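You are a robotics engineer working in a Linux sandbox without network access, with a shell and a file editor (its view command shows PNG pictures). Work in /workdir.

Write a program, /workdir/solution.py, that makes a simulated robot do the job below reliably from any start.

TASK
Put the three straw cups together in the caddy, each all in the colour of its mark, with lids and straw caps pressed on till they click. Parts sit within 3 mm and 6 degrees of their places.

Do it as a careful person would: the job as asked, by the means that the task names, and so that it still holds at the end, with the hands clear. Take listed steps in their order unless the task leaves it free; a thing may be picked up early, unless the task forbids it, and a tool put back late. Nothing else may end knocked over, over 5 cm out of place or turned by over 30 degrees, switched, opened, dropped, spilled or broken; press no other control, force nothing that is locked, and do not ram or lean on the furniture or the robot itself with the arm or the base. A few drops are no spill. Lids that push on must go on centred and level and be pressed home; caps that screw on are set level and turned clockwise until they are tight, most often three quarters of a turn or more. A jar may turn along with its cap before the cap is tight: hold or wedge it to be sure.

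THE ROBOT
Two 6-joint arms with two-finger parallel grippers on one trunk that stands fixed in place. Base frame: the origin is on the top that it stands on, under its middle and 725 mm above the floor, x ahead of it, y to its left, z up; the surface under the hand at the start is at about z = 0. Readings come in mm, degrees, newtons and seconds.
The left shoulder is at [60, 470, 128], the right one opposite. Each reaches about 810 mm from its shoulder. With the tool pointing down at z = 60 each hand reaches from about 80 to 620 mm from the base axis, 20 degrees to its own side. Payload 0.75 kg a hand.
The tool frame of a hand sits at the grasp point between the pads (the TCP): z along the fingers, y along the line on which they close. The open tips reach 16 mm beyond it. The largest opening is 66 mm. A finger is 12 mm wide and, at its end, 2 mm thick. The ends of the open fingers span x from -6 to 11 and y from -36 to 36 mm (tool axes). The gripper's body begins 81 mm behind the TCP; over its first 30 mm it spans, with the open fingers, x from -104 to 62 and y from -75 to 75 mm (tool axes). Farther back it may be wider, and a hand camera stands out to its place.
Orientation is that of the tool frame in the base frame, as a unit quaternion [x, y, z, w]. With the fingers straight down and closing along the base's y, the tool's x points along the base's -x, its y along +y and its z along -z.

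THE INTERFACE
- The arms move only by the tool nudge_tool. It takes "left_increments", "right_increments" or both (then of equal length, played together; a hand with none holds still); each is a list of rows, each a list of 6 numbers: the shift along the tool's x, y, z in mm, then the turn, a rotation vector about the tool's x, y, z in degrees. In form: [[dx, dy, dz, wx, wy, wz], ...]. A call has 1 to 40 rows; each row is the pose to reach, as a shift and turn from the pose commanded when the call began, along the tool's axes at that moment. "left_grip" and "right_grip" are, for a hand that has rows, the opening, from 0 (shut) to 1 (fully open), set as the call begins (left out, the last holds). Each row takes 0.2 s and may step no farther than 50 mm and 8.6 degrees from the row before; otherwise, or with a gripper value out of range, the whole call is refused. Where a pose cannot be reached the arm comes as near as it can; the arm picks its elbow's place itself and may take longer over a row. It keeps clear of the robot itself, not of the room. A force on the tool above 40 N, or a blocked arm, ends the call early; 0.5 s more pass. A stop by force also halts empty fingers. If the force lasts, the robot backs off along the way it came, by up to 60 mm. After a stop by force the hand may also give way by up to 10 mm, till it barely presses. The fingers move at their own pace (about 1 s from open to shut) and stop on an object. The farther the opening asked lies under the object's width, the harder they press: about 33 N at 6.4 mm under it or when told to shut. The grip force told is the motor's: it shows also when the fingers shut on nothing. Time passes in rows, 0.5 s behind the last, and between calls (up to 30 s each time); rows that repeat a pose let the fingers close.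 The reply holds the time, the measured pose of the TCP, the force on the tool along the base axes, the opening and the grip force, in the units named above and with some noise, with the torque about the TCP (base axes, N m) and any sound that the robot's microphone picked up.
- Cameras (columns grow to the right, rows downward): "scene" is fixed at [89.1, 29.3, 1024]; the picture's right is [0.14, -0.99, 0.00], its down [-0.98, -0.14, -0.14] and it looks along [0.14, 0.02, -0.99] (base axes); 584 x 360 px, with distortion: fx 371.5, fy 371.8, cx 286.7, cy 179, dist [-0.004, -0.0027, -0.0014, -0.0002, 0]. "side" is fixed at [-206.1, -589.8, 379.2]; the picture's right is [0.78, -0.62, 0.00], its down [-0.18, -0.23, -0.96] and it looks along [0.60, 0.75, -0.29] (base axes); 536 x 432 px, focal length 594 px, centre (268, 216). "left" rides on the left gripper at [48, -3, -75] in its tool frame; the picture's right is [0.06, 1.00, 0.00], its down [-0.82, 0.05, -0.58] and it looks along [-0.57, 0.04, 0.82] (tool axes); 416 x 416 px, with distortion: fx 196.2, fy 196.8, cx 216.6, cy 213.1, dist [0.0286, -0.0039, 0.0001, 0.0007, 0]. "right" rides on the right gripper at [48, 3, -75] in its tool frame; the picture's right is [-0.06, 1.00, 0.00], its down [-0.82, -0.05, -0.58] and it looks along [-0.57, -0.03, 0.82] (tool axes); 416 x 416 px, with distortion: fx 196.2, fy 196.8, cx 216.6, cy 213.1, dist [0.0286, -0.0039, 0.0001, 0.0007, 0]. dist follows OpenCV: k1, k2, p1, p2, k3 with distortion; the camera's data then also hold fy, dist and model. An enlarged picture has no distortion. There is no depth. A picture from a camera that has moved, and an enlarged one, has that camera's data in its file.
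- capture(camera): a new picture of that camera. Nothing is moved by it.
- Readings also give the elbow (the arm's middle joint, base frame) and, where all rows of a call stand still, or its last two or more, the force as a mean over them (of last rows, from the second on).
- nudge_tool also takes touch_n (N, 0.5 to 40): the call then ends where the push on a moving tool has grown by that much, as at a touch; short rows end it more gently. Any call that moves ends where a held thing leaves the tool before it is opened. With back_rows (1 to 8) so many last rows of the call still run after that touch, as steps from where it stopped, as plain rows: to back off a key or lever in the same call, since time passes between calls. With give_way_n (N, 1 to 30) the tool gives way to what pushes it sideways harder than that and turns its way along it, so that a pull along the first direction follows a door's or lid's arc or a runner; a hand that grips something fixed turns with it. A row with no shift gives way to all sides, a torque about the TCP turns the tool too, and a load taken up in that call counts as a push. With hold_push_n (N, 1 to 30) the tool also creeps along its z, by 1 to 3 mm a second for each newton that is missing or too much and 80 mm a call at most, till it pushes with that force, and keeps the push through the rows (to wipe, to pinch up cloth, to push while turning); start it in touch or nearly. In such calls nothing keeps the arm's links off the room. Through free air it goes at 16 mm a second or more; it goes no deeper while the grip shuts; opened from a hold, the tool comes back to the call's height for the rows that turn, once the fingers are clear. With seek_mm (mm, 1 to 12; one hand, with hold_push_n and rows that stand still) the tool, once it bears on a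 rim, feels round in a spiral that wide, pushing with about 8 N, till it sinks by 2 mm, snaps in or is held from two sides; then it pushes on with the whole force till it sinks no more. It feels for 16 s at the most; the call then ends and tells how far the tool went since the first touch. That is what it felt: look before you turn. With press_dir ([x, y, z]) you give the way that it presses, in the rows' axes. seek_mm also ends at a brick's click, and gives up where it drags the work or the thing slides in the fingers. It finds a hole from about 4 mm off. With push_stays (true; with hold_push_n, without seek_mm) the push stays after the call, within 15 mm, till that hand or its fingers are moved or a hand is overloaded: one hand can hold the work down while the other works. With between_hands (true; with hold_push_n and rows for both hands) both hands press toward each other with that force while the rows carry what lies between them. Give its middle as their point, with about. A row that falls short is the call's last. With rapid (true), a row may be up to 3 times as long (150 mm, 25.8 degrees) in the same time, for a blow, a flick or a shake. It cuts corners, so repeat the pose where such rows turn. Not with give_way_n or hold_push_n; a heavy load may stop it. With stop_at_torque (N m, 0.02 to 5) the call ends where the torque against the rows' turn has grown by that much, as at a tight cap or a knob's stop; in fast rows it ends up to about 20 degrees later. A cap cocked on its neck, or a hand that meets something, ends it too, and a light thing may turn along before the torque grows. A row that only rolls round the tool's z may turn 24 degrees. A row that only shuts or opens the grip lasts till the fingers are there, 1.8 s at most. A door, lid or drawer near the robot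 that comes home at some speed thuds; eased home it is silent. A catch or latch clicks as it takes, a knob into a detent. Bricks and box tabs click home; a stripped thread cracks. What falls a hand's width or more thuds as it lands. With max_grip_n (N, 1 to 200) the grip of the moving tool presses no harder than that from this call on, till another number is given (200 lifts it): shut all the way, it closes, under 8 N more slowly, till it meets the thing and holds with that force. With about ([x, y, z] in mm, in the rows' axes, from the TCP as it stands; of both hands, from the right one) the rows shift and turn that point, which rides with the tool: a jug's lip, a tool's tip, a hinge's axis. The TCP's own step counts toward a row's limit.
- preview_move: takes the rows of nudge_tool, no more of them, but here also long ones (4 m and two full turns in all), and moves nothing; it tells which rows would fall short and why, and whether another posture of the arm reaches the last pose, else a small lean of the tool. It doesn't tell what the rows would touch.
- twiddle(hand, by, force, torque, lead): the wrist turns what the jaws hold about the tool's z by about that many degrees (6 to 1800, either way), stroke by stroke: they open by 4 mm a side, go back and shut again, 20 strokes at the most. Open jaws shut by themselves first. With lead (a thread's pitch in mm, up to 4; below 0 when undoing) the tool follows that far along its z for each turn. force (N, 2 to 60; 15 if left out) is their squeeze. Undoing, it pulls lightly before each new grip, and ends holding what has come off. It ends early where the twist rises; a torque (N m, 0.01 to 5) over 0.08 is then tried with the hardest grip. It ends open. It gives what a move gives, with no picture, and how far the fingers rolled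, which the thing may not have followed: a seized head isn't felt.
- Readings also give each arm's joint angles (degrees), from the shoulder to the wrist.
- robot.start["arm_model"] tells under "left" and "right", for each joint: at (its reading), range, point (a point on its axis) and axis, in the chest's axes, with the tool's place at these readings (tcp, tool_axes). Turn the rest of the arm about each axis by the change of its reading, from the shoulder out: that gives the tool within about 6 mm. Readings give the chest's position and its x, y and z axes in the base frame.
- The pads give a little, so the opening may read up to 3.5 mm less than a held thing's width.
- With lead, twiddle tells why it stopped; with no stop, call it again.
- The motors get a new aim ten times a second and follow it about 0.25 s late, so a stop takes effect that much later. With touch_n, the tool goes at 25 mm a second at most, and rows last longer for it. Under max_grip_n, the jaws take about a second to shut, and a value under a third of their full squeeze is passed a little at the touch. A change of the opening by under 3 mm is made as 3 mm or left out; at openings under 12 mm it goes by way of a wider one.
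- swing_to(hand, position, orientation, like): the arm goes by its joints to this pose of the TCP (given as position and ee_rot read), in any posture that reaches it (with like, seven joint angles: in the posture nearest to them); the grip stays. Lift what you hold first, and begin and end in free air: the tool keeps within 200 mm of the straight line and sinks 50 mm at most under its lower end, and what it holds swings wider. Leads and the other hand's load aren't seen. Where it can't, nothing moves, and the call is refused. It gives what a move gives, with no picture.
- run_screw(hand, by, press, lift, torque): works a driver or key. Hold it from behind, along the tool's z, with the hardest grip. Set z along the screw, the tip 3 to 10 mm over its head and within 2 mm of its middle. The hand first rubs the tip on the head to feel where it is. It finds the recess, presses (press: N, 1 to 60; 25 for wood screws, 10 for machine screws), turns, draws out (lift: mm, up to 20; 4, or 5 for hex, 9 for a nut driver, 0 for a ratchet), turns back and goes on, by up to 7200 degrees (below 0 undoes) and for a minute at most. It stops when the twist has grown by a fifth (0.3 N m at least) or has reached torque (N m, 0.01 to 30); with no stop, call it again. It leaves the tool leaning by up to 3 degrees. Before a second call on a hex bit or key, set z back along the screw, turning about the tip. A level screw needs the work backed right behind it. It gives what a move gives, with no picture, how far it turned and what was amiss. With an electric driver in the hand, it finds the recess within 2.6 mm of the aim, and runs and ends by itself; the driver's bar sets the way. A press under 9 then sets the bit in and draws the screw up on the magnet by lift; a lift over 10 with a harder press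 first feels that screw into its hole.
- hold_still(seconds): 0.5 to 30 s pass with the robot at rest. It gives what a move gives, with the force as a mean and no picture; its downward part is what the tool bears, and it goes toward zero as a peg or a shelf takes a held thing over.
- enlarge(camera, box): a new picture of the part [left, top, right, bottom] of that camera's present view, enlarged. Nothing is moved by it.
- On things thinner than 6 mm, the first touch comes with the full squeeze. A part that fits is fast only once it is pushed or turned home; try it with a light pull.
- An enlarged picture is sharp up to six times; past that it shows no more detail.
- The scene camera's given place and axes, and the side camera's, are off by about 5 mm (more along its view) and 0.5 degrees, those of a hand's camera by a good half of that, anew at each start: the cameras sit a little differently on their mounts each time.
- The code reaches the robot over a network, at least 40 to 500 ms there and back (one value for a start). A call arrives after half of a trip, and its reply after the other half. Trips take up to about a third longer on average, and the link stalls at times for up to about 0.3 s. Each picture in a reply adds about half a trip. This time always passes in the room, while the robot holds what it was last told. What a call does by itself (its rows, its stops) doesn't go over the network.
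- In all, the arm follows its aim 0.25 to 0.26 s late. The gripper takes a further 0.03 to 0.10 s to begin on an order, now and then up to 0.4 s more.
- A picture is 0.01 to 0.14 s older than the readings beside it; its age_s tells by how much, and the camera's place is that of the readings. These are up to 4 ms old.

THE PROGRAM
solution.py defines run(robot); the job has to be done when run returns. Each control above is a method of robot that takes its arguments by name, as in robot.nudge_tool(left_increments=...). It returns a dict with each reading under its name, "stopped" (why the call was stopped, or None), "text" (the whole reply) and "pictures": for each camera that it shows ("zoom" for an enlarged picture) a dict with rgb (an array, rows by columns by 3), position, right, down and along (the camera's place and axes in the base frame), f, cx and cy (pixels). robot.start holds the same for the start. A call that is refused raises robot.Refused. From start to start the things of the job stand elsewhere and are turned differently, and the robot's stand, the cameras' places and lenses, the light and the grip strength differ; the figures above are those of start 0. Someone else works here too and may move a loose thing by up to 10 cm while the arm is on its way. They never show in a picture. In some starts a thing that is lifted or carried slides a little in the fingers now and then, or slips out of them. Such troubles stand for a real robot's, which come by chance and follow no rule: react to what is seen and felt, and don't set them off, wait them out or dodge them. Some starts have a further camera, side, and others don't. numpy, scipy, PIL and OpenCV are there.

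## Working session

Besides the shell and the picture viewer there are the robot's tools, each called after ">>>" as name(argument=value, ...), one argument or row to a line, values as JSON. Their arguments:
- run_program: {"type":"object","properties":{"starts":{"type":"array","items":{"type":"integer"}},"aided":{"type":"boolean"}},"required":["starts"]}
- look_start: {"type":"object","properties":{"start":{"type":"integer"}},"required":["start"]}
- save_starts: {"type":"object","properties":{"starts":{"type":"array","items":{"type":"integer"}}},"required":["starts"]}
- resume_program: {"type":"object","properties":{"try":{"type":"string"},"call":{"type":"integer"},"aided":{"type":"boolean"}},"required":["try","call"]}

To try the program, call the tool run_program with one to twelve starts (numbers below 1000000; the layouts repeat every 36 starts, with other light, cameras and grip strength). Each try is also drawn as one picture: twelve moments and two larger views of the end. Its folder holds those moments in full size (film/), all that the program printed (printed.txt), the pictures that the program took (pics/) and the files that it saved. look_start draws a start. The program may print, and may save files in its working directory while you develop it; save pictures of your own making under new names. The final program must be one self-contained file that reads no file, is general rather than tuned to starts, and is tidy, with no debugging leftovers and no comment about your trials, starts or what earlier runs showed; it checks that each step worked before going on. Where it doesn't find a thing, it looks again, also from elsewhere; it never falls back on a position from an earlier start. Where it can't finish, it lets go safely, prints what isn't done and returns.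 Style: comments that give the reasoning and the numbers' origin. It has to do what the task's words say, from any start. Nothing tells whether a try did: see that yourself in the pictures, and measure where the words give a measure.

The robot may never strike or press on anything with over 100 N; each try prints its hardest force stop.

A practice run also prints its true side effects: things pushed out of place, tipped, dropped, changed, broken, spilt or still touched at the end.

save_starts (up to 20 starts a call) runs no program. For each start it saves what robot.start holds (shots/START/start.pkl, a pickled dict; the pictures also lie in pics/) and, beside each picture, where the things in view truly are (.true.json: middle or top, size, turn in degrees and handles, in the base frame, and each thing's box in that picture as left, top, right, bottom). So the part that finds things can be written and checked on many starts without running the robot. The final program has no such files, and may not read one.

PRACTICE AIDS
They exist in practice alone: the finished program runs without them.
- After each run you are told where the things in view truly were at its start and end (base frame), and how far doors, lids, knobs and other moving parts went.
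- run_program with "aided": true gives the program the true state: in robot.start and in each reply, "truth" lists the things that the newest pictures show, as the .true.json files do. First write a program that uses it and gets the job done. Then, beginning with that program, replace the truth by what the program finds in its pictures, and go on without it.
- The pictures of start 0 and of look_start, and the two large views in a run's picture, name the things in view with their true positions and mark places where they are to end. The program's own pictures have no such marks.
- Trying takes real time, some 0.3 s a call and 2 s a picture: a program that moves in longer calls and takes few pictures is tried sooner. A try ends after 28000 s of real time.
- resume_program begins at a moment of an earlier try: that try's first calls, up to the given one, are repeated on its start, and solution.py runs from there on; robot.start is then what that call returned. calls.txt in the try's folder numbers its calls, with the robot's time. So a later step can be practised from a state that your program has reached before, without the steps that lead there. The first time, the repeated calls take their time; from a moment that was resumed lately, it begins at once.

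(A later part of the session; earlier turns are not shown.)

```bash
cd /workdir && cat src/g_plan.py src/h_survey.py
```

```text
# ---------------------------------------------------------------- clearances and paths

def skin(shape):
    """Points all over a shape, close enough that no part of the hand slips between them."""
    if not hasattr(shape, "skin"):
        spacing = 5.0 if shape.radius < 80 else 8.0 if shape.radius < 140 else 18.0
        points = []
        for cloud in shape.clouds:
            for a, b, c in cloud[ConvexHull(cloud).simplices]:
                n = int(max(np.linalg.norm(b - a), np.linalg.norm(c - a), np.linalg.norm(c - b)) / spacing) + 2
                u, v = np.triu_indices(n + 1)
                points.append(a + np.outer(u / n, b - a) + np.outer(1 - v / n, c - a))
        points = np.vstack(points)
        shape.skin = points[np.unique(np.round(points / spacing), axis=0, return_index=True)[1]]
    return shape.skin


class Room:
    """Everything that one arm has to keep clear of, as points."""

    def __init__(self, station, arm, without=(), other_arm=True, extra=()):
        self.arm, self.floor = arm, station.floor
        bodies = [(t.shape, t.T) for t in station.things.values() if t not in without and t is not arm.held]
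        bodies += station.fixtures + (station.other(arm).bodies() if other_arm else []) + list(extra)
        self.points = np.vstack([apply(T, skin(shape)) for shape, T in bodies])
        self.tree = cKDTree(self.points)

    def distance(self, shape, T, far=40.0):
        near = self.tree.query_ball_point(apply(T, shape.middle), shape.radius + far)
        if not near:
            return far
        X = apply(inv(T), self.points[near])
        X = X[np.all((X > shape.corners.min(0) - far) & (X < shape.corners.max(0) + far), axis=1)]
        return min(far, shape.distance(X).min()) if len(X) else far

    def clearance(self, q, width, carrying=False):
        """The least distance of the hand and forearm from anything. Only on a journey do the table
        under the fingers and the held part count in full; at work the fingertips may come within 1 mm
        of it, and at a pinch touch it."""
        bodies = self.arm.bodies(q, width)[:4]
        if carrying and self.arm.held:
            bodies.append((self.arm.held.shape, bodies[2][1] @ self.arm.in_hand))
        lowest = [apply(T, shape.corners)[:, 2].min() - self.floor for shape, T in bodies]
        if not carrying:
            lowest[:2] = [40.0 if z > 1 else z + 3 for z in lowest[:2]]
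        least = min(lowest + [40.0])
        for shape, T in bodies:
            if least > -15:
                least = min(least, self.distance(shape, T))
        return least

    def detours(self, start, goal):
        """Corners of joint paths: direct, with the shoulder raised to pass over things, or at random."""
        yield [start, goal]
        lift, fold = np.array([0, -1, 0, 0, 0, 0]) * DEG, np.array([0, -1, 0.6, 0, 0, 0]) * DEG
        for k in (8, 16, 26, 38):
            yield [start, (start + goal) / 2 + k * lift, goal]
            yield [start, start + k * lift, goal + k * lift, goal]
            yield [start, start + k * fold, goal + k * fold, goal]
        chance = np.random.default_rng(0)
        for _ in range(60):
            offsets = chance.normal(size=(2, 6)) * [8, 10, 14, 10, 14, 0] * DEG + 14 * lift
            yield [start, start + offsets[0], goal + offsets[1], goal]

    def route(self, goal, width):
        """Joint places from here to goal."""
        arm, start = self.arm, self.arm.q
        ends = self.clearance(start, width, True), self.clearance(goal, width, True)
        best = None
        for corners in self.detours(start, goal):
            if min(arm.chain.margin(q) for q in corners[1:]) < 0.5:
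                continue
            path = []
            for a, b in zip(corners, corners[1:]):
                swept = max(np.abs(b - a) @ [650, 650, 450, 250, 250, 120] / 45, np.abs(b - a).max() / (7 * DEG))
                n = int(swept) + 2
                path += [a + (b - a) * (k + 1) / n for k in range(n)]
            # A swinging arm strays by a centimetre or two, so 28 mm are wanted except near the ends.
            spare = np.inf
            for k, q in enumerate(path):
                wanted = min(28, ends[0] - 2 + 3 * k, ends[1] - 2 + 3 * (len(path) - 1 - k))
                spare = min(spare, self.clearance(q, width, True) - wanted)
                if best is not None and spare < best[0]:
                    break
            if spare >= 0:
                return path
            if best is None or spare > best[0]:
                best = spare, path
        if best is None or best[0] < -10:
            raise Trouble(f"no free way for the {arm.side} arm")
        return best[1]


# ---------------------------------------------------------------- grasps

Handling = collections.namedtuple("Handling", "least most opening force entry")
Hold = collections.namedtuple("Hold", "cost arm grasp spin skew", defaults=(0, 0))
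# The widths that the fingers can read on a part (the pads give by 3.5 mm), their opening to pass over it,
# the grip force (gentle on thin walls), and the part's way from its first touch to its seat.
HANDLING = {"beaker": Handling(47, 62, 66, 14, CADDY_TOP - WELL_FLOOR), "lid": Handling(13, 21.5, 34, 200, 7),
            "straw": Handling(2.5, 15, 26, 16, 98), "cap": Handling(11.5, 27, 32, 200, 10),
            "upturned beaker": Handling(47, 62, 66, 14, 0), "upturned lid": Handling(54, 63, 66, 16, 0),
            "upturned cap": Handling(11.5, 27, 32, 200, 0), "fallen beaker": Handling(47, 62, 66, 14, 0),
            "fallen straw": Handling(2.5, 15, 19, 16, 0)}
STANDOFF = 40.0     # the hand goes to and from a part along its fingers for this far
HOVER = 14.0        # a part is first looked at this far above its first touch


def grasps(style):
    """(cost, tool pose in the part's axes). The fingers close across the part's axis and are pitched
    against it with the camera toward the foot, since the wrist cannot roll the camera to the top."""
    def grasp(pitch, height, x, z):
        R = tool_axes(0, pitch * DEG)
        return pose(UP * height - R @ [x, 0, z], R)

    def on_stub(pitch, foot):
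        """The pads' lowest corner 1 mm over a shoulder at that height, and what is left of them centred on the stub."""
        behind = np.interp(pitch, (0, 30, 52), (6.5, 3.8, -1.5))
        return shifted(grasp(pitch, foot + 1, 6.5, 16), [-behind, 0, 0])

    if style == "fallen beaker":        # anywhere along it, to fetch it out of a corner
        return grasps("beaker") + [(1, grasp(p, h, 0, 6)) for h in (70, 40, 15) for p in (65, 90, 115, -65, -90, -115)]
    if style == "fallen straw":
        return grasps("straw") + [(1, grasp(p, h, 0, 13.8 - h / 100)) for h in (75, 30) for p in (80, 100, -80, -100)]
    if style.startswith("upturned"):    # from its foot's side, a lid by its rim, and slanted so as to tip it over
        height = {"upturned beaker": 10, "upturned lid": 9, "upturned cap": 9}[style]
        return [(0, grasp(180 + p, height, 0, 10)) for p in (-50, -42, -32, 32, 42, 50)]
    if style == "beaker":
        return [(abs(p - 15) / 100, grasp(p, 80 - p / 15, 0, 6)) for p in (0, 15, 30, 45, 60, 80)]
    if style == "lid":
        return [(abs(p - 15) / 100, on_stub(p, 11.5)) for p in (0, 15, 30, 42, 52)]
    if style == "straw":     # under the collar where the fingers can get there, else above it
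        return ([(abs(p - 65) / 100, grasp(p, 113, 0, 10)) for p in (55, 65, 80)]
                + [(0.5, on_stub(p, 130)) for p in (0, 20, 40)]
                + [(0.6, grasp(p, 116, 0, 12.5)) for p in (78, 90, -90, -78)])      # shallow, for one that lies
    # A cap is taken so deep that the fingertips end 2 mm over the table when it lies on its side.
    lying_down = [(abs(p - 80) / 100, grasp(p, 10, 0, 16 - (6.5 - 6.5 * abs(np.cos(p * DEG))) / abs(np.sin(p * DEG))))
                  for p in (90, 80, 70, 105, 120, -90, -70, -55)]
    # Out of a tight corner it can also be fetched by its two ends, though not be put on that way.
    by_ends = [(0.3, pose(UP * 10, rot([s * 90 * DEG, 0, 0])) @ pose(-13 * UP)) for s in (1, -1)]
    return lying_down + by_ends + [(0.3, grasp(p, 10, 0, 9)) for p in (0, 25, 45)]


GRASPS = {style: grasps(style) for style in HANDLING}
SPINS = np.arange(0, 360, 12) * DEG


def fits_with(part, grasp):
    """A cap that is held by its ends cannot be put on, nor a straw that is held by what goes into the lid."""
    too_low = part.kind == "straw" and apply(grasp, 10 * UP)[2] < HANDLING["straw"].entry + 7
    return abs(grasp[2, 1]) < 0.5 and not too_low


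def spun(T, spin):
    """A round part's pose turned about its axis; at 0 its x points down, or ahead if it stands."""
    z = T[:3, 2]
    x = -UP if abs(z[2]) < 0.7 else heading(0)
    x = unit(x - z * (x @ z))
    return pose(T[:3, 3], np.c_[x, np.cross(z, x), z] @ rot(UP * spin))


def best_hold(room, part, T, grasp, lift):
    """The best way to have a part at T in this grasp, with room to come and go; or None."""
    arm, opening, ranked = room.arm, HANDLING[part.style].opening, []
    for spin in SPINS:
        tool = spun(T, spin) @ grasp
        if tool[2, 2] > 0.2:
            continue
        qs = []
        for way in (tool, tool @ pose(-STANDOFF * UP), shifted(tool, UP * lift)):
            qs.append(arm.solve(way, 3))
            if qs[-1] is None or np.abs(qs[-1] - qs[0]).max() > 35 * DEG:
                break
        else:
            # Near a joint's end or the outstretched arm there is no room left for corrections.
            margin = min(min(arm.chain.margin(q), q[2] / DEG - 20) for q in qs)
            ranked.append((5 / np.clip(margin, 2, 30), spin, qs))
    best = None
    for cost, spin, qs in sorted(ranked, key=lambda r: r[0]):
        if best and cost + 10 / 30 > best.cost:
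            break
        free = room.clearance(qs[0], opening)
        if free > 2.5:
            free = min(free, room.clearance(qs[1], opening), room.clearance(qs[2], opening))
        if free > 2.5 and (best is None or cost + 10 / min(free, 30) < best.cost):
            best = Hold(cost + 10 / min(free, 30), arm, grasp, spin)
    return best


# ---------------------------------------------------------------- survey

SURVEY_FLOOR = 140.0    # with the usual clearance on top, a hand passes over any straw that was overlooked
LOOSE_VIEW = information([12] * 3, [5] * 3)     # a picture from a hand that is not calibrated yet


class Survey(Station):
    """Finds the things and calibrates arms and cameras on them."""

    def travel(self, arm, q, **options):
        if not arm.anchored:
            arm.anchor()
        arm.learned *= 0.6      # what was learned holds only in part for another posture
        try:
            arm.follow(Room(self, arm).route(q, arm.width), **options)
        finally:
            self.carry(arm)

    def carry(self, arm):
        if arm.held:
            arm.held.T = arm.pose @ arm.in_hand

    def park(self, arm):
        """Beside the work and well above it, out of the scene camera's way."""
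        side = np.sign(arm.shoulder[1])
        q = arm.solve(pose(arm.shoulder + [230, 50 * side, 190], tool_axes(-12 * DEG * side)))
        if np.abs(q - arm.q).max() > 5 * DEG:
            self.travel(arm, q, rest=0)

    def scene_tiles(self):
        """The work area in overlapping enlarged pictures of about 1 mm a pixel."""
        lens = self.lens("scene")
        uv = lens.project(box(np.linspace(30, 590, 8), np.linspace(-430, 490, 12), (0, 90)))
        uv = np.clip(uv, 0, lens.size)
        low, high, size = uv.min(0), uv.max(0), lens.size / 2.6
        counts = np.ceil((high - low - 0.25 * size) / (0.75 * size)).astype(int)
        views = []
        for middle in itertools.product(*(np.linspace(a + s / 2, b - s / 2, n)
                                          for a, b, s, n in zip(low, high, size, counts))):
            if np.all(np.abs(uv - middle) < 0.4 * size, axis=1).sum() > 2:
                corners = lens.on_level(np.array([middle - size / 2, middle + size / 2]), 0)
                views.append(self.look("scene", corners, 0))
        return views

    def viewpoints(self, arm, target, count):
        """Postures that show the target above the fingers and differ as much as they can, so that
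        the errors of the single joints can be told apart."""
        room, found = Room(self, arm), []
        toward = np.arctan2(*(target - arm.shoulder)[1::-1])
        for yaw, pitch, lean, reach, off in itertools.product(
                range(-150, 151, 25), (-15, 10, 35, 55), (-25, 0, 25), (170, 260), (-20, 20)):
            R = tool_axes(toward + yaw * DEG, pitch * DEG, lean * DEG)
            sight = R @ rot([off * DEG, 0, 0]) @ rot([0, -12 * DEG, 0]) @ UP
            T = pose(target - sight * (reach + 60) - R @ self.mounts[arm.side][:3, 3], R)
            q = arm.solve(T, 12)
            if q is not None and room.clearance(q, FULL_OPENING, True) > 35:
                found.append(q)
        if not found:
            return []
        spread = np.array(found) * [3, 2, 2, 1.5, 1.5, 0.6]
        chosen = [int(np.argmin(np.linalg.norm(spread - np.median(spread, axis=0), axis=1)))]
        while len(chosen) < min(count, len(found)):
            chosen.append(int(np.argmax(np.linalg.norm(spread[:, None] - spread[chosen], axis=2).min(1))))
        tour = [chosen.pop(0)]
        while chosen:
            tour.append(chosen.pop(int(np.argmin(np.abs(np.array(found)[chosen] - found[tour[-1]]).sum(1)))))
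        return [found[k] for k in tour]

    def side_views(self, room, target, rises, distances):
        """Free postures whose camera looks at the target from so many degrees up and mm away."""
        arm = room.arm
        for yaw, rise, pitch, distance in itertools.product(range(0, 360, 20), rises, (15, 45), distances):
            R = tool_axes(yaw * DEG, pitch * DEG)
            eye = target + distance * (UP * np.sin(rise * DEG) - heading(yaw * DEG) * np.cos(rise * DEG))
            q = arm.solve(pose(eye - R @ self.mounts[arm.side][:3, 3], R), 8)
            if q is not None and room.clearance(q, arm.width, True) > 35:
                yield q, distance

    def missing(self):
        return [(kind, colour) for kind in SHAPES for colour in COLOURS if f"{colour} {kind}" not in self.things]

    def search(self, views):
        """Looks for the missing parts as they are laid out. One that got away may lie any way up."""
        for kind, colour in self.missing():
            if not getattr(self.lost.get(f"{colour} {kind}"), "handled", False):
                part = self.find(kind, colour, views)
                if part:
                    DBG('  found', part.name, part.match, part.middle, part.T[:3, 2])
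                    part.rest_at(part.T)
                    self.things[part.name] = part
        self.place_holder()

    def place_holder(self):
        """The holder lies under the row of straws; those that are left in it tell where it has gone."""
        feet = {t.name: t.T[:3, 3] * [1, 1, 0] for t in self.things.values() if t.in_holder}
        if len(feet) == 3:
            middle = np.mean(list(feet.values()), axis=0)
            row = np.linalg.svd(list(feet.values()) - middle)[2][0]
            T = pose(middle, rot(UP * np.arctan2(row[1], row[0])))
            self.things["holder"] = Thing("holder", None, HOLDER, T)
            self.holes = {name: apply(inv(T), foot) for name, foot in feet.items()}
        elif "holder" in self.lost and "holder" not in self.things:
            holder = self.things["holder"] = self.lost["holder"]
            if feet:
                now, before = np.array(list(feet.values())), apply(holder.T, [self.holes[name] for name in feet])
                R = rot(turn_between(before[-1] - before[0], now[-1] - now[0]))
                holder.T = pose(now.mean(0) - R @ before.mean(0), R) @ holder.T

    def look_around(self, wanted, places):
        """Carries a hand's camera over these places and then over the whole table, and hands each
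        picture to `wanted` till that returns True."""
        for target in list(places) + list(box((110, 400), (0, 300, -300), [0])):
            arms = sorted(self.arms.values(), key=lambda a: np.linalg.norm(a.shoulder - target) + 300 * bool(a.held))
            for arm in arms:
                postures = self.viewpoints(arm, target, 2)
                for q in postures:
                    with contextlib.suppress(Trouble):
                        self.park(self.other(arm))
                        self.travel(arm, q)
                        if wanted(self.look(arm.side)):
                            return
                if postures:
                    break

    def landmarks(self):
        return [t for t in self.things.values() if t.kind != "holder"]

    def calibrate(self, arm, views):
        """Adds views of the caddy and the parts around it from many postures, and fits the arm to them."""
        marks, caddy, good = self.landmarks(), self.things["caddy"], 0
        for q in self.viewpoints(arm, caddy.middle, 7):
            try:
                self.travel(arm, q)
            except Trouble:
                continue
            view = self.look(arm.side)
            self.align(view, marks, 7 if good < 2 else 3)
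            kept = [(t.T, t.expected, t.belief) for t in marks]
            for t in marks:
                t.expect(t.T, information([0.5] * 3, [0.1] * 3))
            self.fit(marks, [view], (10, 5, 2.5), noise=LOOSE_VIEW)
            DBG('view', arm.side, round(caddy.match, 2), view.offset[:3], view.offset[3:] / DEG)
            for t, (T, expected, belief) in zip(marks, kept):
                t.T, t.expected, t.belief = T, expected, belief
            if caddy.match > 0.5:
                views.append(view)
                good += 1
                if good in (1, 2, 4):
                    self.fit(marks, views, (2,), calibrate=True)
        self.park(arm)
        return good

    def survey(self):
        self.floor = SURVEY_FLOOR
        for arm in self.arms.values():
            self.park(arm)
        whole, tiles = self.look("scene"), self.scene_tiles()
        found = []

        def seen_in(*views):
            found.extend(filter(None, map(self.find_caddy, views)))
            return bool(found)

        if not seen_in(whole, *tiles):
            self.look_around(lambda view: seen_in(view, self.look("scene")), [])
            for arm in self.arms.values():
                self.park(arm)
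            tiles = self.scene_tiles()
            if not seen_in(*tiles):
                raise Trouble("the caddy was not found")
        caddy = self.things["caddy"] = max(found, key=lambda c: c.seen)
        caddy.rest_at(pose(caddy.T[:3, 3] * [1, 1, 0], rot(UP * np.arctan2(caddy.T[1, 0], caddy.T[0, 0]))))
        self.fit([caddy], tiles, (6, 3, 1.5), calibrate=True)
        self.search(tiles)
        own = list(self.fixtures)
        self.fixtures = own + self.find_leaflets([whole])
        views = list(tiles)
        for arm in self.arms.values():
            self.calibrate(arm, views)
        self.fit(self.landmarks(), views, (2,), calibrate=True)
        whole.T = self.camera(whole)[0]
        wide = [whole] + views[len(tiles):]
        self.fixtures = own
        self.fixtures = own + self.find_leaflets(wide)
        for t in self.landmarks():
            if t.match < 0.4 and t is not caddy:
                del self.things[t.name]
        self.search(views)
        for t in self.landmarks():
            if t.kind == "cap":
                self.turn_round(t, views)
        self.fit(self.landmarks(), views, (1.5, 1), calibrate=True)
        self.place_holder()
        self.fixtures += self.map_table(wide)
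        self.floor = 0.0
```

```bash
cd /workdir && cat src/h_trace.py src/i_planner.py
```

```text
# ---------------------------------------------------------------- parts that got away

class Tracer(Survey):
    """Finds a part wherever and however it has come to rest."""

    def explained(self, view, colour, X, leaflets=False):
        """For each point: does a known thing of that colour lie on the same line of sight?"""
        caddy, known = self.things["caddy"], np.zeros(len(X), bool)
        for shape, T, other in self.in_the_way(view) + [(caddy.shape.patches[colour], caddy.T, colour)]:
            if other == colour or (leaflets and shape is LEAFLET):
                eye = apply(inv(T), view.T[:3, 3])
                known |= np.isfinite(shape.hit(eye, apply(inv(T), X) - eye, 3))
        return known

    def clues(self, views, kind, colour):
        """Places of patches of the colour that nothing accounts for, the likeliest by size and place first."""
        area, found = {"beaker": 4500, "lid": 2700, "straw": 1100, "cap": 300}[kind], []
        last = self.lost.get(f"{colour} {kind}")
        for view in views:
            for blob in self.blobs(view, tones(colour)[:1]):
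                X = view.on_level(blob[::3], 15)
                X = X[~self.explained(view, colour, X, leaflets=True)]
                share = len(X) and 3 * len(X) * (view.depth(X.mean(0)) / view.f[0]) ** 2 / area
                if share > 0.12 and on_table(X.mean(0)):
                    away = np.linalg.norm((X.mean(0) - last.middle)[:2]) if last else 0
                    found.append((abs(np.log(share)) + away / 200, X.mean(0)))
        return [place for _, place in sorted(found, key=lambda clue: clue[0])]

    def haunts(self, kind, colour):
        """A part that got away may lie on or beside its own cup, where its colour does not stand out."""
        beaker, last = self.things.get(f"{colour} beaker"), self.lost.get(f"{colour} {kind}")
        return [beaker.T[:3, 3] * [1, 1, 0] + 70 * UP] if beaker and last and last.handled else []

    def close_views(self, target):
        """A place in enlarged pictures: from two sides that differ and show much of it, and from above."""
        around, near = target + box((-75, 75), (-75, 75), (-15, 60)), target + ring(20, 0, 8)
        views, sights = [], [unit(target - self.lens("scene").T[:3, 3])]
        options = [(arm, q, distance) for arm in self.arms.values() for q, distance in
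                   self.side_views(Room(self, arm, other_arm=False), target, (30, 45), (300, 400))]

        def worth(option):
            arm, q, distance = option
            lens = self.lens(arm.side, q)
            apart = np.linalg.norm(np.cross(sights, unit(target - lens.T[:3, 3])), axis=1).min()
            return self.in_sight(lens, near).mean() + apart - distance / 1000 - bool(arm.held)

        for _ in range(min(5, len(options))):
            arm, q, _ = options.pop(int(np.argmax([worth(option) for option in options])))
            with contextlib.suppress(Trouble):
                self.park(self.other(arm))
                self.travel(arm, q)
                views.append(self.look(arm.side, around, 0))
                sights.append(unit(target - views[-1].T[:3, 3]))
            if len(views) == 2:
                break
        for arm in self.arms.values():
            self.park(arm)
        views.append(self.look("scene", around, 0))
        for view in views:
            view.noise = OTHER_VIEW[view.camera]
        return views

    def lumps(self, colour, tone, views, target):
        """The two largest clouds of points near the target that no picture shows in another colour."""
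        grid = box(range(-90, 91, 3), range(-90, 91, 3), range(2, 150, 3)).reshape(61, -1, 3) + target * [1, 1, 0]
        votes = []
        for view in views:
            uv, slack = view.project(grid), 1 + 2 * int(2 * view.f[0] / view.depth(target))     # 2 mm each way
            votes.append((view.sample(cv2.dilate(view.map(tone), np.ones((slack, slack))), uv) > 0.5) & view.inside(uv))
        kept = np.sum(votes, axis=0) >= 2
        X, possible, new = grid[kept], True, False
        for view, vote in zip(views, votes):
            seen = self.in_sight(view, X)
            possible, new = possible & (vote[kept] | ~seen), new | (vote[kept] & seen & ~self.explained(view, colour, X))
        kept[kept] = possible & new
        labels = ndimage.label(kept.reshape(61, 61, -1), np.ones((3, 3, 3)))[0].reshape(kept.shape)
        sizes = np.bincount(labels[kept], minlength=1)
        return [grid[labels == k] for k in np.argsort(-sizes)[:2] if sizes[k] > 20]

    @staticmethod
    def bore_shade(lid, view):
        """How much darker than its face a lid is where the bore should open toward the camera.
        The outline alone hardly tells which way up it lies."""
        mouth, face = (19, 11) if apply(inv(lid.T), view.T[:3, 3])[2] > 9 else (8, 7)
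        X = apply(lid.T, np.vstack([ring(1.5, mouth, 6), ring(16, face, 12)]))
        light = view.sample(view.hsv[..., 2], view.project(X)[None])[0]
        return 1 - light[:6].mean() / (np.median(light[6:]) + 1e-3)

    def inspect(self, kind, colour, target):
        """Tries the part every likely way up in close pictures of a place; the best account or None."""
        views, shape, best = self.close_views(target), SHAPES[kind], None
        room = Room(self, self.arms["left"], other_arm=False)
        for X in [X for tone in tones(colour) for X in self.lumps(colour, tone, views, target)]:
            middle = X.mean(0)
            axes = list(np.linalg.svd(X - middle, full_matrices=False)[2]) + [UP]
            axes += [heading(yaw) for yaw in YAWS[:4]] if kind == "cap" else []
            poses = [along(middle - s * axis * shape.length / 2, s * axis) for axis in axes for s in (1, -1)]
            if kind == "straw":     # from either end, as the other may be hidden
                poses = [along(middle + axis * foot, axis) for axis in (axes[0], -axes[0])
                         for foot in (((X - middle) @ axis).min() + 2, ((X - middle) @ axis).max() - 2 - shape.length)]
            for T in poses:
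                part = Thing(kind, colour, shape, T)
                part.expect(T, information([10] * 3, [20] * 3))
                self.reset(views)
                self.fit([part], views, (10, 6, 3, 1.5, 1))
                lowest = part.corners[:, 2].min()       # it has to rest on something
                score = part.seen * (1 if lowest > -4 and min(lowest, room.distance(shape, part.T)) < 4 else 0.6)
                if kind == "lid":
                    score *= 1 + 0.5 * np.mean([self.bore_shade(part, view) for view in views])
                DBG('      try', len(X), part.match, score, lowest, part.T[:3, 2], part.middle)
                if part.match > 0.58 and not self.overlaps(part) and (not best or score > best[0]):
                    best = score, part.T, lowest
        if not best:
            return None
        _, T, lowest = best
        if abs(lowest) < 4 and not (kind == "straw" and T[2, 2] > 0.9):
            tilt = np.arccos(np.clip(T[2, 2], -1, 1))
            stable = min((0, np.pi, LYING.get(kind, 0)), key=lambda angle: abs(angle - tilt))
            if abs(tilt - stable) < {"cap": 15, "straw": 1.5}.get(kind, 4) * DEG:       # as well as it can be seen
                tilt = stable
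            T = resting(shape, apply(T, shape.middle), tilt, np.arctan2(T[1, 2], T[0, 2]))
        return Thing(kind, colour, shape, T)

    def trace(self, views):
        """Follows up the clues to the missing parts in these views, then in pictures from other sides."""
        visited = collections.defaultdict(list)

        def follow_up(*views):
            self.search(views)
            for kind, colour in self.missing():
                places, clues = visited[kind, colour], self.clues(views, kind, colour)
                most = min(len(places) + 5, 10)
                for place in clues[:4] + self.haunts(kind, colour) + clues[4:]:
                    if len(places) < most and all(np.linalg.norm(place - other) > 50 for other in places):
                        places.append(place)
                        part = self.inspect(kind, colour, place)
                        DBG('  inspected', colour, kind, place, part and (part.middle, part.T[:3, 2]))
                        if part:
                            self.things[part.name], part.handled = part, True
                            break
            return not self.missing()

        self.floor = SURVEY_FLOOR
        try:
            if not follow_up(*views, self.look("scene")):
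                last = [t.middle * [1, 1, 0] for name, t in self.lost.items() if name not in self.things]
                self.look_around(follow_up, last[:2])
        finally:
            self.floor = 0.0


# ---------------------------------------------------------------- choosing how to move a part

BASES = {"lid": "beaker", "straw": "lid", "cap": "straw"}
# A seated part's foot along the axis of the part that takes it.
SEATS = {"lid": BEAKER.length - 7, "straw": BEAKER_FLOOR - (BEAKER.length - 7), "cap": 130.0}
LIFT = 35.0     # a part is raised this far before it travels
# Degrees from upright at which a part may be let go on the table: those at which it stays come first.
SET_DOWN_TILTS = {"beaker": (0, 88, 20, 65), "lid": (0, 25, 50), "straw": (89, 70, 45), "cap": (90, 0, 65, 115, 40)}
Plan = collections.namedtuple("Plan", "cost hold stopover")


class Planner(Tracer):
    """Chooses arm, grasp and, where one grasp will not do, a place to set a part down on the way."""

    def base(self, part):
        return self.things.get(f"{part.colour} {BASES[part.kind]}" if part.kind in BASES else "caddy")

    def planned_seat(self, kind, colour):
        caddy = self.things["caddy"]
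        if kind == "beaker":
            return caddy.T @ pose([(caddy.shape.marks.index(colour) - 1) * WELL_PITCH, WELL_Y, WELL_FLOOR])
        return shifted(self.planned_seat(BASES[kind], colour), UP * SEATS[kind])

    def cup(self, part):
        """The parts of its own cup, which the grasps are made to clear."""
        return [t for t in self.things.values() if t.colour == part.colour and (t.done or t is part)]

    def carrier(self, part):
        return next((arm for arm in self.arms.values() if arm.held is part), None)

    def lift(self, part):
        """An upright straw has to come out of the holder or the lid, and rise over it."""
        if part.kind == "straw" and part.T[2, 2] > 0.9:
            return 58.0 if part.in_holder else HANDLING["straw"].entry + HOVER
        return LIFT

    def holds(self, part, T, lift, ways, finished=False, seated=False):
        """Those of the ways (holds by a key) that serve for the part at T, with their cost there.
        finished: with beakers, lids and straws already in the caddy."""
        without, extra = self.cup(part) if seated else [part], []
        if finished:
            earlier = [t for t in self.things.values() if t.kind in BASES.values()]
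            without = earlier + [part]
            extra = [(t.shape, self.planned_seat(t.kind, t.colour)) for t in earlier
                     if not (seated and t.colour == part.colour)]
        rooms = {arm: Room(self, arm, without, False, extra) for arm in self.arms.values()}
        found = {key: best_hold(rooms[way.arm], part, T, way.grasp, lift) for key, way in ways.items()
                 if not seated or fits_with(part, way.grasp)}
        return {key: hold._replace(cost=hold.cost + GRASPS[part.style][key[1]][0]) for key, hold in found.items() if hold}

    def ways(self, part):
        return {(side, k): Hold(0, arm, grasp) for side, arm in self.arms.items()
                for k, (_, grasp) in enumerate(GRASPS[part.style])}

    def picks(self, part, finished=False):
        arm = self.carrier(part)
        if arm:
            return {("held", 0): Hold(0, arm, inv(arm.in_hand))}
        seated = np.linalg.norm(gap(part.T, self.planned_seat(part.kind, part.colour))[:3]) < 12
        found = self.holds(part, part.T, self.lift(part), self.ways(part), finished, seated)
        if part.kind == "cap" and not seated and not finished and not any(h.cost < 2.5 for h in found.values()):
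            for skew in np.array([12, -12, 24, -24]) * DEG:     # in a tight corner it is taken askew
                for key, hold in self.holds(part, part.turned(skew), LIFT, self.ways(part)).items():
                    if key not in found or hold.cost + 2 * abs(skew) < found[key].cost:
                        found[key] = hold._replace(cost=hold.cost + 2 * abs(skew), skew=skew)
        return found

    def places(self, part, ways, finished=False):
        seat = self.planned_seat(part.kind, part.colour)
        return self.holds(part, seat, HANDLING[part.kind].entry + HOVER, ways, finished, True)

    @staticmethod
    def pairing(first, second):
        """The cheapest grasp that serves at both ends, as a plan; or None."""
        both = [Plan(first[key].cost + second[key].cost, first[key], None) for key in first if key in second]
        return min(both, key=lambda plan: plan.cost, default=None)

    def stopovers(self, part, tilts):
        """For each free spot on bare wood, the roomiest first, the poses at these tilts that fit there."""
        room, caddy = Room(self, self.arms["left"], [part], other_arm=False), self.things["caddy"]
        taken = cKDTree(room.points[:, :2])

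        def free(X):
            """The caddy gets a wider berth, as the cups will stand in it."""
            beside = caddy.shape.distance(apply(inv(caddy.T), X * [1, 1, 0] + 10 * UP))
            return np.min([taken.query(X[:, :2])[0], self.unknown.query(X[:, :2])[0] + 10, beside - 40], axis=0)

        spots, chosen = box(np.arange(120, 440, 30), np.arange(-270, 271, 30), [0]), []
        score = np.minimum(free(spots), 90) - 0.15 * np.linalg.norm(spots - [240, 0, 0], axis=1)
        for spot in spots[np.argsort(-score)]:
            if free(spot[None])[0] > 45 and all(np.linalg.norm(spot - other) > 50 for other in chosen):
                poses = [resting(part.shape, spot, tilt, yaw) for tilt in tilts for yaw in (YAWS if tilt else [0])]
                poses = [T for T in poses if free(apply(T, part.shape.corners)).min() > 14]
                if poses:
                    chosen.append(spot)
                    yield poses

    def relay(self, part, picks, finished=False):
        """A plan to set the part down where another grasp can take it on to its seat; or None."""
        places, best = self.places(part, self.ways(part), finished), None
        tilts = [0] if part.kind in ("beaker", "lid") else []
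        tilts += [LYING[part.kind]] if part.fallen or not tilts else []
        for count, poses in zip(range(8), self.stopovers(part, tilts)):
            if best and count >= (2 if best.cost < 4 else 4):
                break
            for T in poses:
                first = self.pairing(picks, self.holds(part, T, LIFT, picks))
                second = first and self.pairing(self.holds(part, T, LIFT, places, finished), places)
                if second and (best is None or first.cost + second.cost < best.cost):
                    best = Plan(first.cost + second.cost, first.hold, T)
        return best

    def anywhere(self, part, tilts):
        """A plan to set the part down on a free spot at the first of these tilts that can be had; or None."""
        picks = self.picks(part)
        for tilt in tilts:
            for poses in itertools.islice(self.stopovers(part, [tilt * DEG]), 5):
                plans = [(self.pairing(picks, self.holds(part, T, LIFT, picks)), T) for T in poses]
                plans = [plan._replace(stopover=T) for plan, T in plans if plan]
                if plans:
                    return min(plans, key=lambda plan: plan.cost)
        return None

    def direct(self, part):
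        picks = self.picks(part)
        return None if part.upturned else self.pairing(picks, self.places(part, picks))

    def plan(self, part):
        """A cost over 3 means little room or reach, so a second grasp is then considered."""
        plan = self.direct(part)
        if part.upturned:
            # A lid is stood on edge past its balance, which lies at 86 degrees; the others are laid down.
            plan = self.anywhere(part, (62, 70, 77) if part.kind == "lid" else (88, 100, 110))
        elif not plan or plan.cost > 3:
            relay = self.relay(part, self.picks(part))
            plan = relay if relay and (not plan or relay.cost + 0.5 < plan.cost) else plan
        if not plan and not self.carrier(part):     # it may come to lie better elsewhere
            plan = self.anywhere(part, SET_DOWN_TILTS[part.kind])
        if not plan:
            raise Trouble(f"no grasp takes the {part.name} to its place")
        return plan

    def rescue(self, cap):
        """A plan to move a cap now, if the finished cups would leave too little room to take it."""
        later = min([hold.cost for hold in self.picks(cap, True).values()], default=np.inf)
        if later < 1.6:
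            return None
        picks = self.picks(cap)
        if min([hold.cost for hold in picks.values()], default=np.inf) < later - 0.3:
            return self.relay(cap, picks, True)
        return None
```

```bash
cd /workdir && cat src/j_hands.py
```

```text
# ---------------------------------------------------------------- handling one part

POISE = 4.0     # a part is centred this far above its first touch


class Hands(Planner):
    """Picks, sets down and fits parts, by eye."""

    def seat(self, part):
        """Where the part belongs on its base as that was last seen."""
        base = self.base(part)
        if part.kind == "beaker":
            return self.planned_seat(part.kind, part.colour)
        if part.kind == "straw":        # upright through the bore
            return pose(apply(base.T, BORE * UP) + UP * (SEATS["straw"] - BORE))
        return base.T @ pose(UP * SEATS[part.kind])

    def mouth(self, part):
        """Points around the opening that takes the part."""
        seat, entry = self.seat(part), HANDLING[part.kind].entry
        radius, depth = {"beaker": (50, 5), "lid": (30, 35), "straw": (30, 20), "cap": (8, 40)}[part.kind]
        return apply(seat, np.vstack([ring(radius, entry, 8), ring(radius, entry - depth, 8)]))

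    def offset(self, part):
        """The part against its seat: sideways where the two meet and upward (mm), and its tilt."""
        D, entry = inv(self.seat(part)) @ part.T, HANDLING[part.kind].entry
        return np.hypot(*apply(D, UP * max(entry - D[2, 3], 0))[:2]), D[2, 3], np.arccos(min(D[2, 2], 1))

    def journey(self, arm, goal, **options):
        """Travels to a pose, with the other arm parked."""
        q = arm.solve(goal, 0.5)
        if q is None:
            raise Trouble(f"the {arm.side} arm cannot reach there")
        self.park(self.other(arm))
        self.travel(arm, q, **options)

    def sight(self, part, views, reaches=(6, 3, 1.5), rise=1.0, lean=0.3):
        """Refits a resting part; False if it is not where it was."""
        before = part.T
        part.rest_at(before, rise, lean)
        self.fit([part], views, reaches)
        DBG('    sight', part.name, part.match, part.kind != 'caddy' and self.filled(part, views), part.T[:3, 3] - before[:3, 3])
        if not self.shows(part, views):
            part.T = before
            return False
        return True

    def lose(self, thing):
        self.lost[thing.name] = self.things.pop(thing.name)
        if thing.in_holder and "holder" in self.things:
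            self.lose(self.things["holder"])

    # ---- picking

    def take(self, part, hold):
        """Closes the fingers on a part where it is."""
        arm, how = hold.arm, HANDLING[part.style]

        def tool(back=0.0):
            return spun(part.turned(hold.skew), hold.spin) @ hold.grasp @ pose(-back * UP)

        def check(reaches):
            views = [self.look(arm.side, part.corners, 14)]
            if not self.sight(part, views, reaches):
                raise Trouble(f"the {part.name} is not where it was")
            return views

        self.journey(arm, tool(STANDOFF), **{arm.side + "_grip": how.opening / FULL_OPENING})
        views = check((8, 4, 2, 1.2))
        if part.kind == "cap" and self.turn_round(part, views):
            raise Trouble(f"the {part.name} lies the other way round")
        if np.linalg.norm(arm.miss(tool(STANDOFF), (0, 0, 0))[:3]) > 4:
            arm.correct(tool(STANDOFF - 8))
        # The open fingers pass a wide part by less than 4 mm, so they are centred before they get there.
        arm.glide(tool(24 if how.most > 50 else 9), 6, speed=10)
        if how.most > 50:
            arm.settle(tool(15), 1.5, height=3)
        arm.correct(tool(1))
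        check((3, 1.5, 1))
        # Fingertips that touch the table stick there, and many corrections would only press them on it.
        if not arm.settle(tool(), 1.3, height=1.2, tries=3):
            arm.settle(tool(), 2.0, height=1.8, tries=2)
        if np.linalg.norm(arm.miss(tool(), (0, 0, 0))[:3]) > 3:
            raise Trouble(f"the fingers did not get around the {part.name}")
        arm.grip(0, how.force)
        arm.held, arm.in_hand, arm.attempts = part, inv(hold.grasp), 0
        part.handled = True
        if hold.skew:       # the pads may turn it square, or it may jam askew
            part.T = part.turned(hold.skew / 2)
            check((5, 2.5, 1.2))
            arm.in_hand = inv(arm.pose) @ part.T
        DBG('    gripped', arm.width)
        self.feel(arm)

    def pick(self, part, hold):
        arm = hold.arm
        self.take(part, hold)
        rise = self.lift(part) * (part.T[:3, 2] if self.lift(part) > LIFT else UP)
        arm.glide(shifted(arm.pose, rise), 8, speed=12)
        self.carry(arm)
        self.in_hand(arm, [self.look(arm.side, part.corners)])

    @staticmethod
    def gripping(arm):
        return HANDLING[arm.held.style].least < arm.width < HANDLING[arm.held.style].most

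    def feel(self, arm):
        if not self.gripping(arm):
            raise Trouble(f"the {arm.held.name} is not between the fingers")

    def in_hand(self, arm, views, base=None):
        """Measures how the part sits in the hand, and with it where its base is."""
        part, tool = arm.held, arm.pose
        self.feel(arm)
        self.carry(arm)
        before, base_before = part.T, base and base.T

        def trial(T, under):
            part.expect(T, self.grip_belief(tool, T))
            if base:
                base.rest_at(under, 1.0, 0.4)
            self.reset(views)
            self.fit([part] + [base] * bool(base), views, (5, 2.5, 1.2))
            return part.seen, base and base.seen

        T, under = before, base_before
        most = trial(T, under)[0]
        if base and base.kind == "straw" and base.match < 0.6:      # it may have been pushed over in the bore
            bore = self.bore(part)
            leans = [pose(bore, rot(turn)) @ pose(-bore) @ self.seat(base) for turn in ring(5.5 * DEG, 0, 6)]
            under = max([under, self.seat(base)] + leans, key=lambda lean: trial(T, lean)[1])
            most = trial(T, under)[0]
        if part.match < 0.6:        # it may have swung between the pads, or slid down along them
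            guesses = []
            for swing, slide in itertools.product((0, 7, -7, 15, -15, 25, -25, 38, -38), (0, 6, 13)):
                guess = tool @ pose(10 * UP, rot([0, swing * DEG, 0])) @ pose(-10 * UP) @ inv(tool) @ before
                guess = shifted(guess, -slide * unit(UP - tool[:3, 1] * tool[2, 1]))
                part.expect(guess, self.grip_belief(tool, guess))
                guesses.append((self.fit_alone(part, views[:1], (6, 3, 1.2)).seen, part.T))
            for _, guess in sorted(guesses, key=lambda guess: -guess[0])[:3]:
                seen = trial(guess, under)[0]
                if seen > 1.15 * most + 3:
                    most, T = seen, guess
            trial(T, under)
        DBG('    in hand', part.name, T is before and under is base_before, part.match, round(part.seen), self.filled(part, views),
            gap(before, part.T) / np.r_[1, 1, 1, DEG, DEG, DEG], base and (base.match, round(base.seen), gap(base_before, base.T)[:3]))
        if part.match < 0.3:        # glare and fingers may leave little more than that of an outline
            part.T = before
            raise Trouble(f"the {part.name} was not seen in the hand")
        arm.in_hand = inv(tool) @ part.T
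        if base and base.match < 0.3:
            base.T = base_before
            raise Trouble(f"the {base.name} is not where it was")

    @staticmethod
    def grip_belief(tool, T):
        """Flat pads leave a part free to slide along them and to swing about the line between them."""
        A = carried_to(T, tool @ pose(10 * UP))
        return A.T @ information([3, 0.4, 3], [1.2, 6, 1.2], tool[:3, :3]) @ A

    # ---- watching

    def foresee(self, view, things, noise):
        """What an enlarged picture (0.45 mm a pixel) would tell about two things, its own error aside."""
        H, A = np.zeros((12, 12)), np.vstack([carried_to(view.T, thing.T) for thing in things])
        for s, thing in zip((slice(0, 6), slice(6, 12)), things):
            edges = self.edges(view, thing, 0)
            if edges:
                H[s, s] = edges.normal_form(view.T, thing.T, 1)[0] * (view.depth(thing.middle) / view.f[0] / 0.45) ** 2
        return H - H @ A @ np.linalg.solve(noise + A.T @ H @ A, A.T @ H)

    def watch(self, arm, enough):
        """The cameras to watch the fitting by. Where the hand's own and the scene camera leave more
        doubt than `enough` (mm), the other hand goes where its camera adds most."""
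        part, helper = arm.held, self.other(arm)
        things, target = (part, self.base(part)), apply(self.seat(part), UP * HANDLING[part.kind].entry)
        known = (self.foresee(self.lens(arm.side), things, VIEW_NOISE[arm.side])
                 + self.foresee(self.lens("scene"), things, OTHER_VIEW["scene"]))
        known[:6, :6] += self.grip_belief(arm.pose, part.T)
        known[6:, 6:] += information([15, 15, 1], [1.5, 1.5, 10])
        between = np.hstack([carried_to(part.T, pose(target))[:3], -carried_to(things[1].T, pose(target))[:3]])

        def doubt(H):
            return np.sqrt(np.diag(between @ np.linalg.inv(H) @ between.T) @ [1, 1, 0.2])

        DBG('    own doubt', doubt(known))
        if doubt(known) < enough:
            return [arm.side, "scene"]
        found = []
        rises = (35, 50) if arm.attempts % 2 else (12, 28)      # after a failure, from elsewhere
        for q, distance in self.side_views(Room(self, helper), target, rises, (210, 290)):
            added = self.foresee(self.lens(helper.side, q), things, OTHER_VIEW[helper.side])
            found.append((doubt(known + added) + distance / 4000, q))
        for value, q in sorted(found, key=lambda f: f[0])[:4]:
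            DBG('    watch', value)
            try:
                self.travel(helper, q)
                return [arm.side, "scene", helper.side]
            except Trouble:
                continue
        return [arm.side, "scene"]

    def look_at_work(self, part, cameras, lid=None):
        """The part and the mouth of its base, from the working hand (the first camera) and the others."""
        self.carry(self.arms[cameras[0]])
        points = np.vstack([part.corners, lid.corners if lid else self.mouth(part)])
        views = [self.look(camera, points, 10) for camera in cameras]
        for view in views[1:]:
            view.noise = OTHER_VIEW[view.camera]
        return views

    # ---- fitting

    def lower(self, arm, goal, point, short=2.5):
        """Down to a pose; False if something holds the hand up by more than `short` mm.
        A joint may merely stick, so it is asked three times."""
        learned = arm.learned.copy()
        for _ in range(3):
            arm.correct(goal, point)
            self.carry(arm)
            miss = arm.miss(goal, point)
            DBG('      lower', miss[:3], miss[3:] / DEG)
            if miss[2] > -short:
                return True
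        arm.learned = learned
        return False

    def centre(self, arm, tool, cameras):
        """Brings the held part just over its mouth. The chamfers take in about 3 mm."""
        part, entry = arm.held, HANDLING[arm.held.kind].entry
        for _ in range(5):
            self.in_hand(arm, self.look_at_work(part, cameras), self.base(part))
            aside, height, tilt = self.offset(part)
            DBG('    offset', aside, height - entry, tilt / DEG)
            if aside < 1.3 and tilt < 2.5 * DEG and height < entry + POISE + 3:
                return
            if aside > 4 or tilt > 5 * DEG or height > entry + HOVER + 5:
                arm.glide(tool(entry + HOVER - 3), speed=10)
            arm.settle(tool(entry + POISE), 0.9, arm.in_hand[:3, 3], 2.0)
        if aside > 2.2:
            raise Trouble(f"the {part.name} could not be centred")

    def enter(self, arm, tool, cameras):
        """Takes the centred part down to its seat; False if it does not go in or does not click."""
        part, entry = arm.held, HANDLING[arm.held.kind].entry

        def lower(height, short=2.5):
            return self.lower(arm, tool(height), apply(arm.in_hand, UP * max(entry - height - 5, 0)), short)

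        if part.kind == "beaker":       # it slides down the last millimetres by itself
            return lower(entry - 7, 4) and lower(0.5, 5)
        if part.kind == "straw":
            return lower(entry - 6, 3) and all(lower(height, 6) for height in (74, 50, 26, 6))
        clicks = self.clicks
        lower(entry - 4)
        self.in_hand(arm, self.look_at_work(part, cameras), self.base(part))
        aside, height, tilt = self.offset(part)
        DBG('    entered', aside, height, tilt / DEG)
        if self.clicks == clicks and (aside > {"lid": 2.8, "cap": 1.8}[part.kind] or tilt > 7 * DEG):
            return False
        q, point = arm.solve(shifted(arm.pose, -UP * max(height, 0)), 0), apply(arm.in_hand, 15 * UP)
        if q is None:
            raise Trouble(f"the {arm.side} arm cannot press the {part.name} on")
        for newtons in (5, 12, 19, 26, 33):
            clicked, stopped = self.clicks > clicks, arm.push(q, point, newtons)
            DBG('      press', newtons, gap(arm.pose, arm.pose_at(q)) / np.r_[1, 1, 1, DEG, DEG, DEG], arm.force, arm.width)
            if stopped or clicked:      # one step past the click presses it home
                break
        arm.push(arm.q, point, 0)
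        self.carry(arm)
        part.clicked = self.clicks > clicks
        return part.clicked

    def fit_on(self, arm):
        """Brings the held part onto its base, lets go and checks how it sits."""
        part, entry = arm.held, HANDLING[arm.held.kind].entry
        room = Room(self, arm, self.cup(part), other_arm=False)
        hold = best_hold(room, part, self.seat(part), inv(arm.in_hand), entry + HOVER)
        if not hold:
            raise Trouble(f"the {part.name} cannot be put on as it is held")

        def tool(height):
            return spun(self.seat(part) @ pose(height * UP), hold.spin) @ inv(arm.in_hand)

        self.journey(arm, tool(entry + HOVER))
        cameras = self.watch(arm, 0.8 if part.kind == "beaker" else 0)
        for attempt in range(3):
            self.centre(arm, tool, cameras)
            if self.enter(arm, tool, cameras):
                break
            arm.glide(shifted(arm.pose, UP * max(entry + 8 - self.offset(part)[1], 5)), 6, speed=8)
            self.carry(arm)
            if attempt == 2:
                raise Trouble(f"the {part.name} did not go home")
            if len(cameras) < 3:
                cameras = self.watch(arm, 0)
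        self.leave(arm, cameras)

    def leave(self, arm, cameras):
        """Lets go of a part in its place and checks how it sits."""
        part, base = arm.held, self.base(arm.held)
        lid = self.base(base) if part.kind == "cap" else None
        if lid:
            self.straighten(arm, cameras)
        self.let_go(arm)
        views, below = self.look_at_work(part, cameras, lid), [base] + [lid] * bool(lid)
        part.rest_at(self.seat(part), 2, 2)
        for thing in below:
            thing.rest_at(thing.T, 1.0, 0.4)
        self.fit([part] + below, views, (5, 2.5, 1.2))
        DBG('    seated', part.match, base.match, self.offset(part), lid and self.lean(part) / DEG)
        part.done = self.shows(part, views) and self.seated(part)
        if not part.done:
            raise Trouble(f"the {part.name} does not sit in its place")

    def seated(self, part):
        """A straw can lean by 7 degrees in the bore; that is put right once its cap is on."""
        aside, height, tilt = self.offset(part)
        return (aside < 3 and abs(height) < 3 and tilt < (9 if part.kind == "straw" else 6) * DEG
                and (part.clicked or part.kind in ("beaker", "straw")))

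    def bore(self, cap):
        return apply(self.base(self.base(cap)).T, BORE * UP)

    def lean(self, cap):
        """The straw runs from the lid's bore to the cap: the turn that would set it upright."""
        return turn_between(unit(cap.middle - self.bore(cap)), UP)

    def straighten(self, arm, cameras):
        """A straw stays as its foot is put down, so by its cap it is held upright just off the floor."""
        cap, straw = arm.held, self.base(arm.held)
        lid = self.base(straw)
        for attempt in range(5):
            self.in_hand(arm, self.look_at_work(cap, cameras, lid), lid)
            turn, bore = rot(self.lean(cap)), self.bore(cap)
            straw.T = pose(cap.T[:3, 3], turn.T) @ pose(-SEATS["cap"] * UP)
            DBG('    lean', self.lean(cap) / DEG, straw.T[2, 3] - self.seat(straw)[2, 3])
            if np.linalg.norm(self.lean(cap)) < 2 * DEG or attempt == 4:
                break
            rise = self.seat(straw)[2, 3] + 3 - straw.T[2, 3]
            arm.settle(pose(bore - turn @ bore + UP * rise, turn) @ arm.pose, 0.6, arm.in_hand[:3, 3], 1.5, 3)
        straw.T[2, 3] = self.seat(straw)[2, 3]

    def revisit(self, part):
        """Takes hold of a part that has clicked, without lifting it, to set it upright and check it."""
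        hold = min(self.picks(part).values(), key=lambda hold: hold.cost, default=None)
        if not hold:
            raise Trouble(f"no grasp reaches the {part.name}")
        self.take(part, hold)
        self.leave(hold.arm, self.watch(hold.arm, 0))

    def let_go(self, arm):
        self.carry(arm)
        arm.grip(HANDLING[arm.held.style].opening)
        arm.held = None
        arm.glide(arm.pose @ pose(-STANDOFF * UP), 8, speed=10)

    def set_down(self, arm, T):
        """Puts the held part on the table at T."""
        part = arm.held
        hold = best_hold(Room(self, arm, other_arm=False), part, shifted(T, 1.5 * UP), inv(arm.in_hand), LIFT)
        if not hold:
            raise Trouble(f"the {part.name} cannot be set down as it is held")

        def tool(height):
            return spun(shifted(T, UP * height), hold.spin) @ inv(arm.in_hand)

        self.journey(arm, tool(LIFT))
        with contextlib.suppress(Trouble):      # unseen, it is still better on the table than in the hand
            self.in_hand(arm, [self.look(arm.side, part.corners)])
        self.feel(arm)
        arm.glide(tool(8), 8, speed=8)
        self.lower(arm, tool(0.5), arm.in_hand[:3, 3], 1.2)
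        self.let_go(arm)
        part.T = T
        if part.upturned:
            self.lose(part)
            raise Trouble(f"the {part.name} was tipped over and has to be found again")
        if not self.sight(part, [self.look(arm.side, part.corners, 14)], (8, 4, 2, 1.2)):
            raise Trouble(f"the {part.name} did not stay where it was set down")
```

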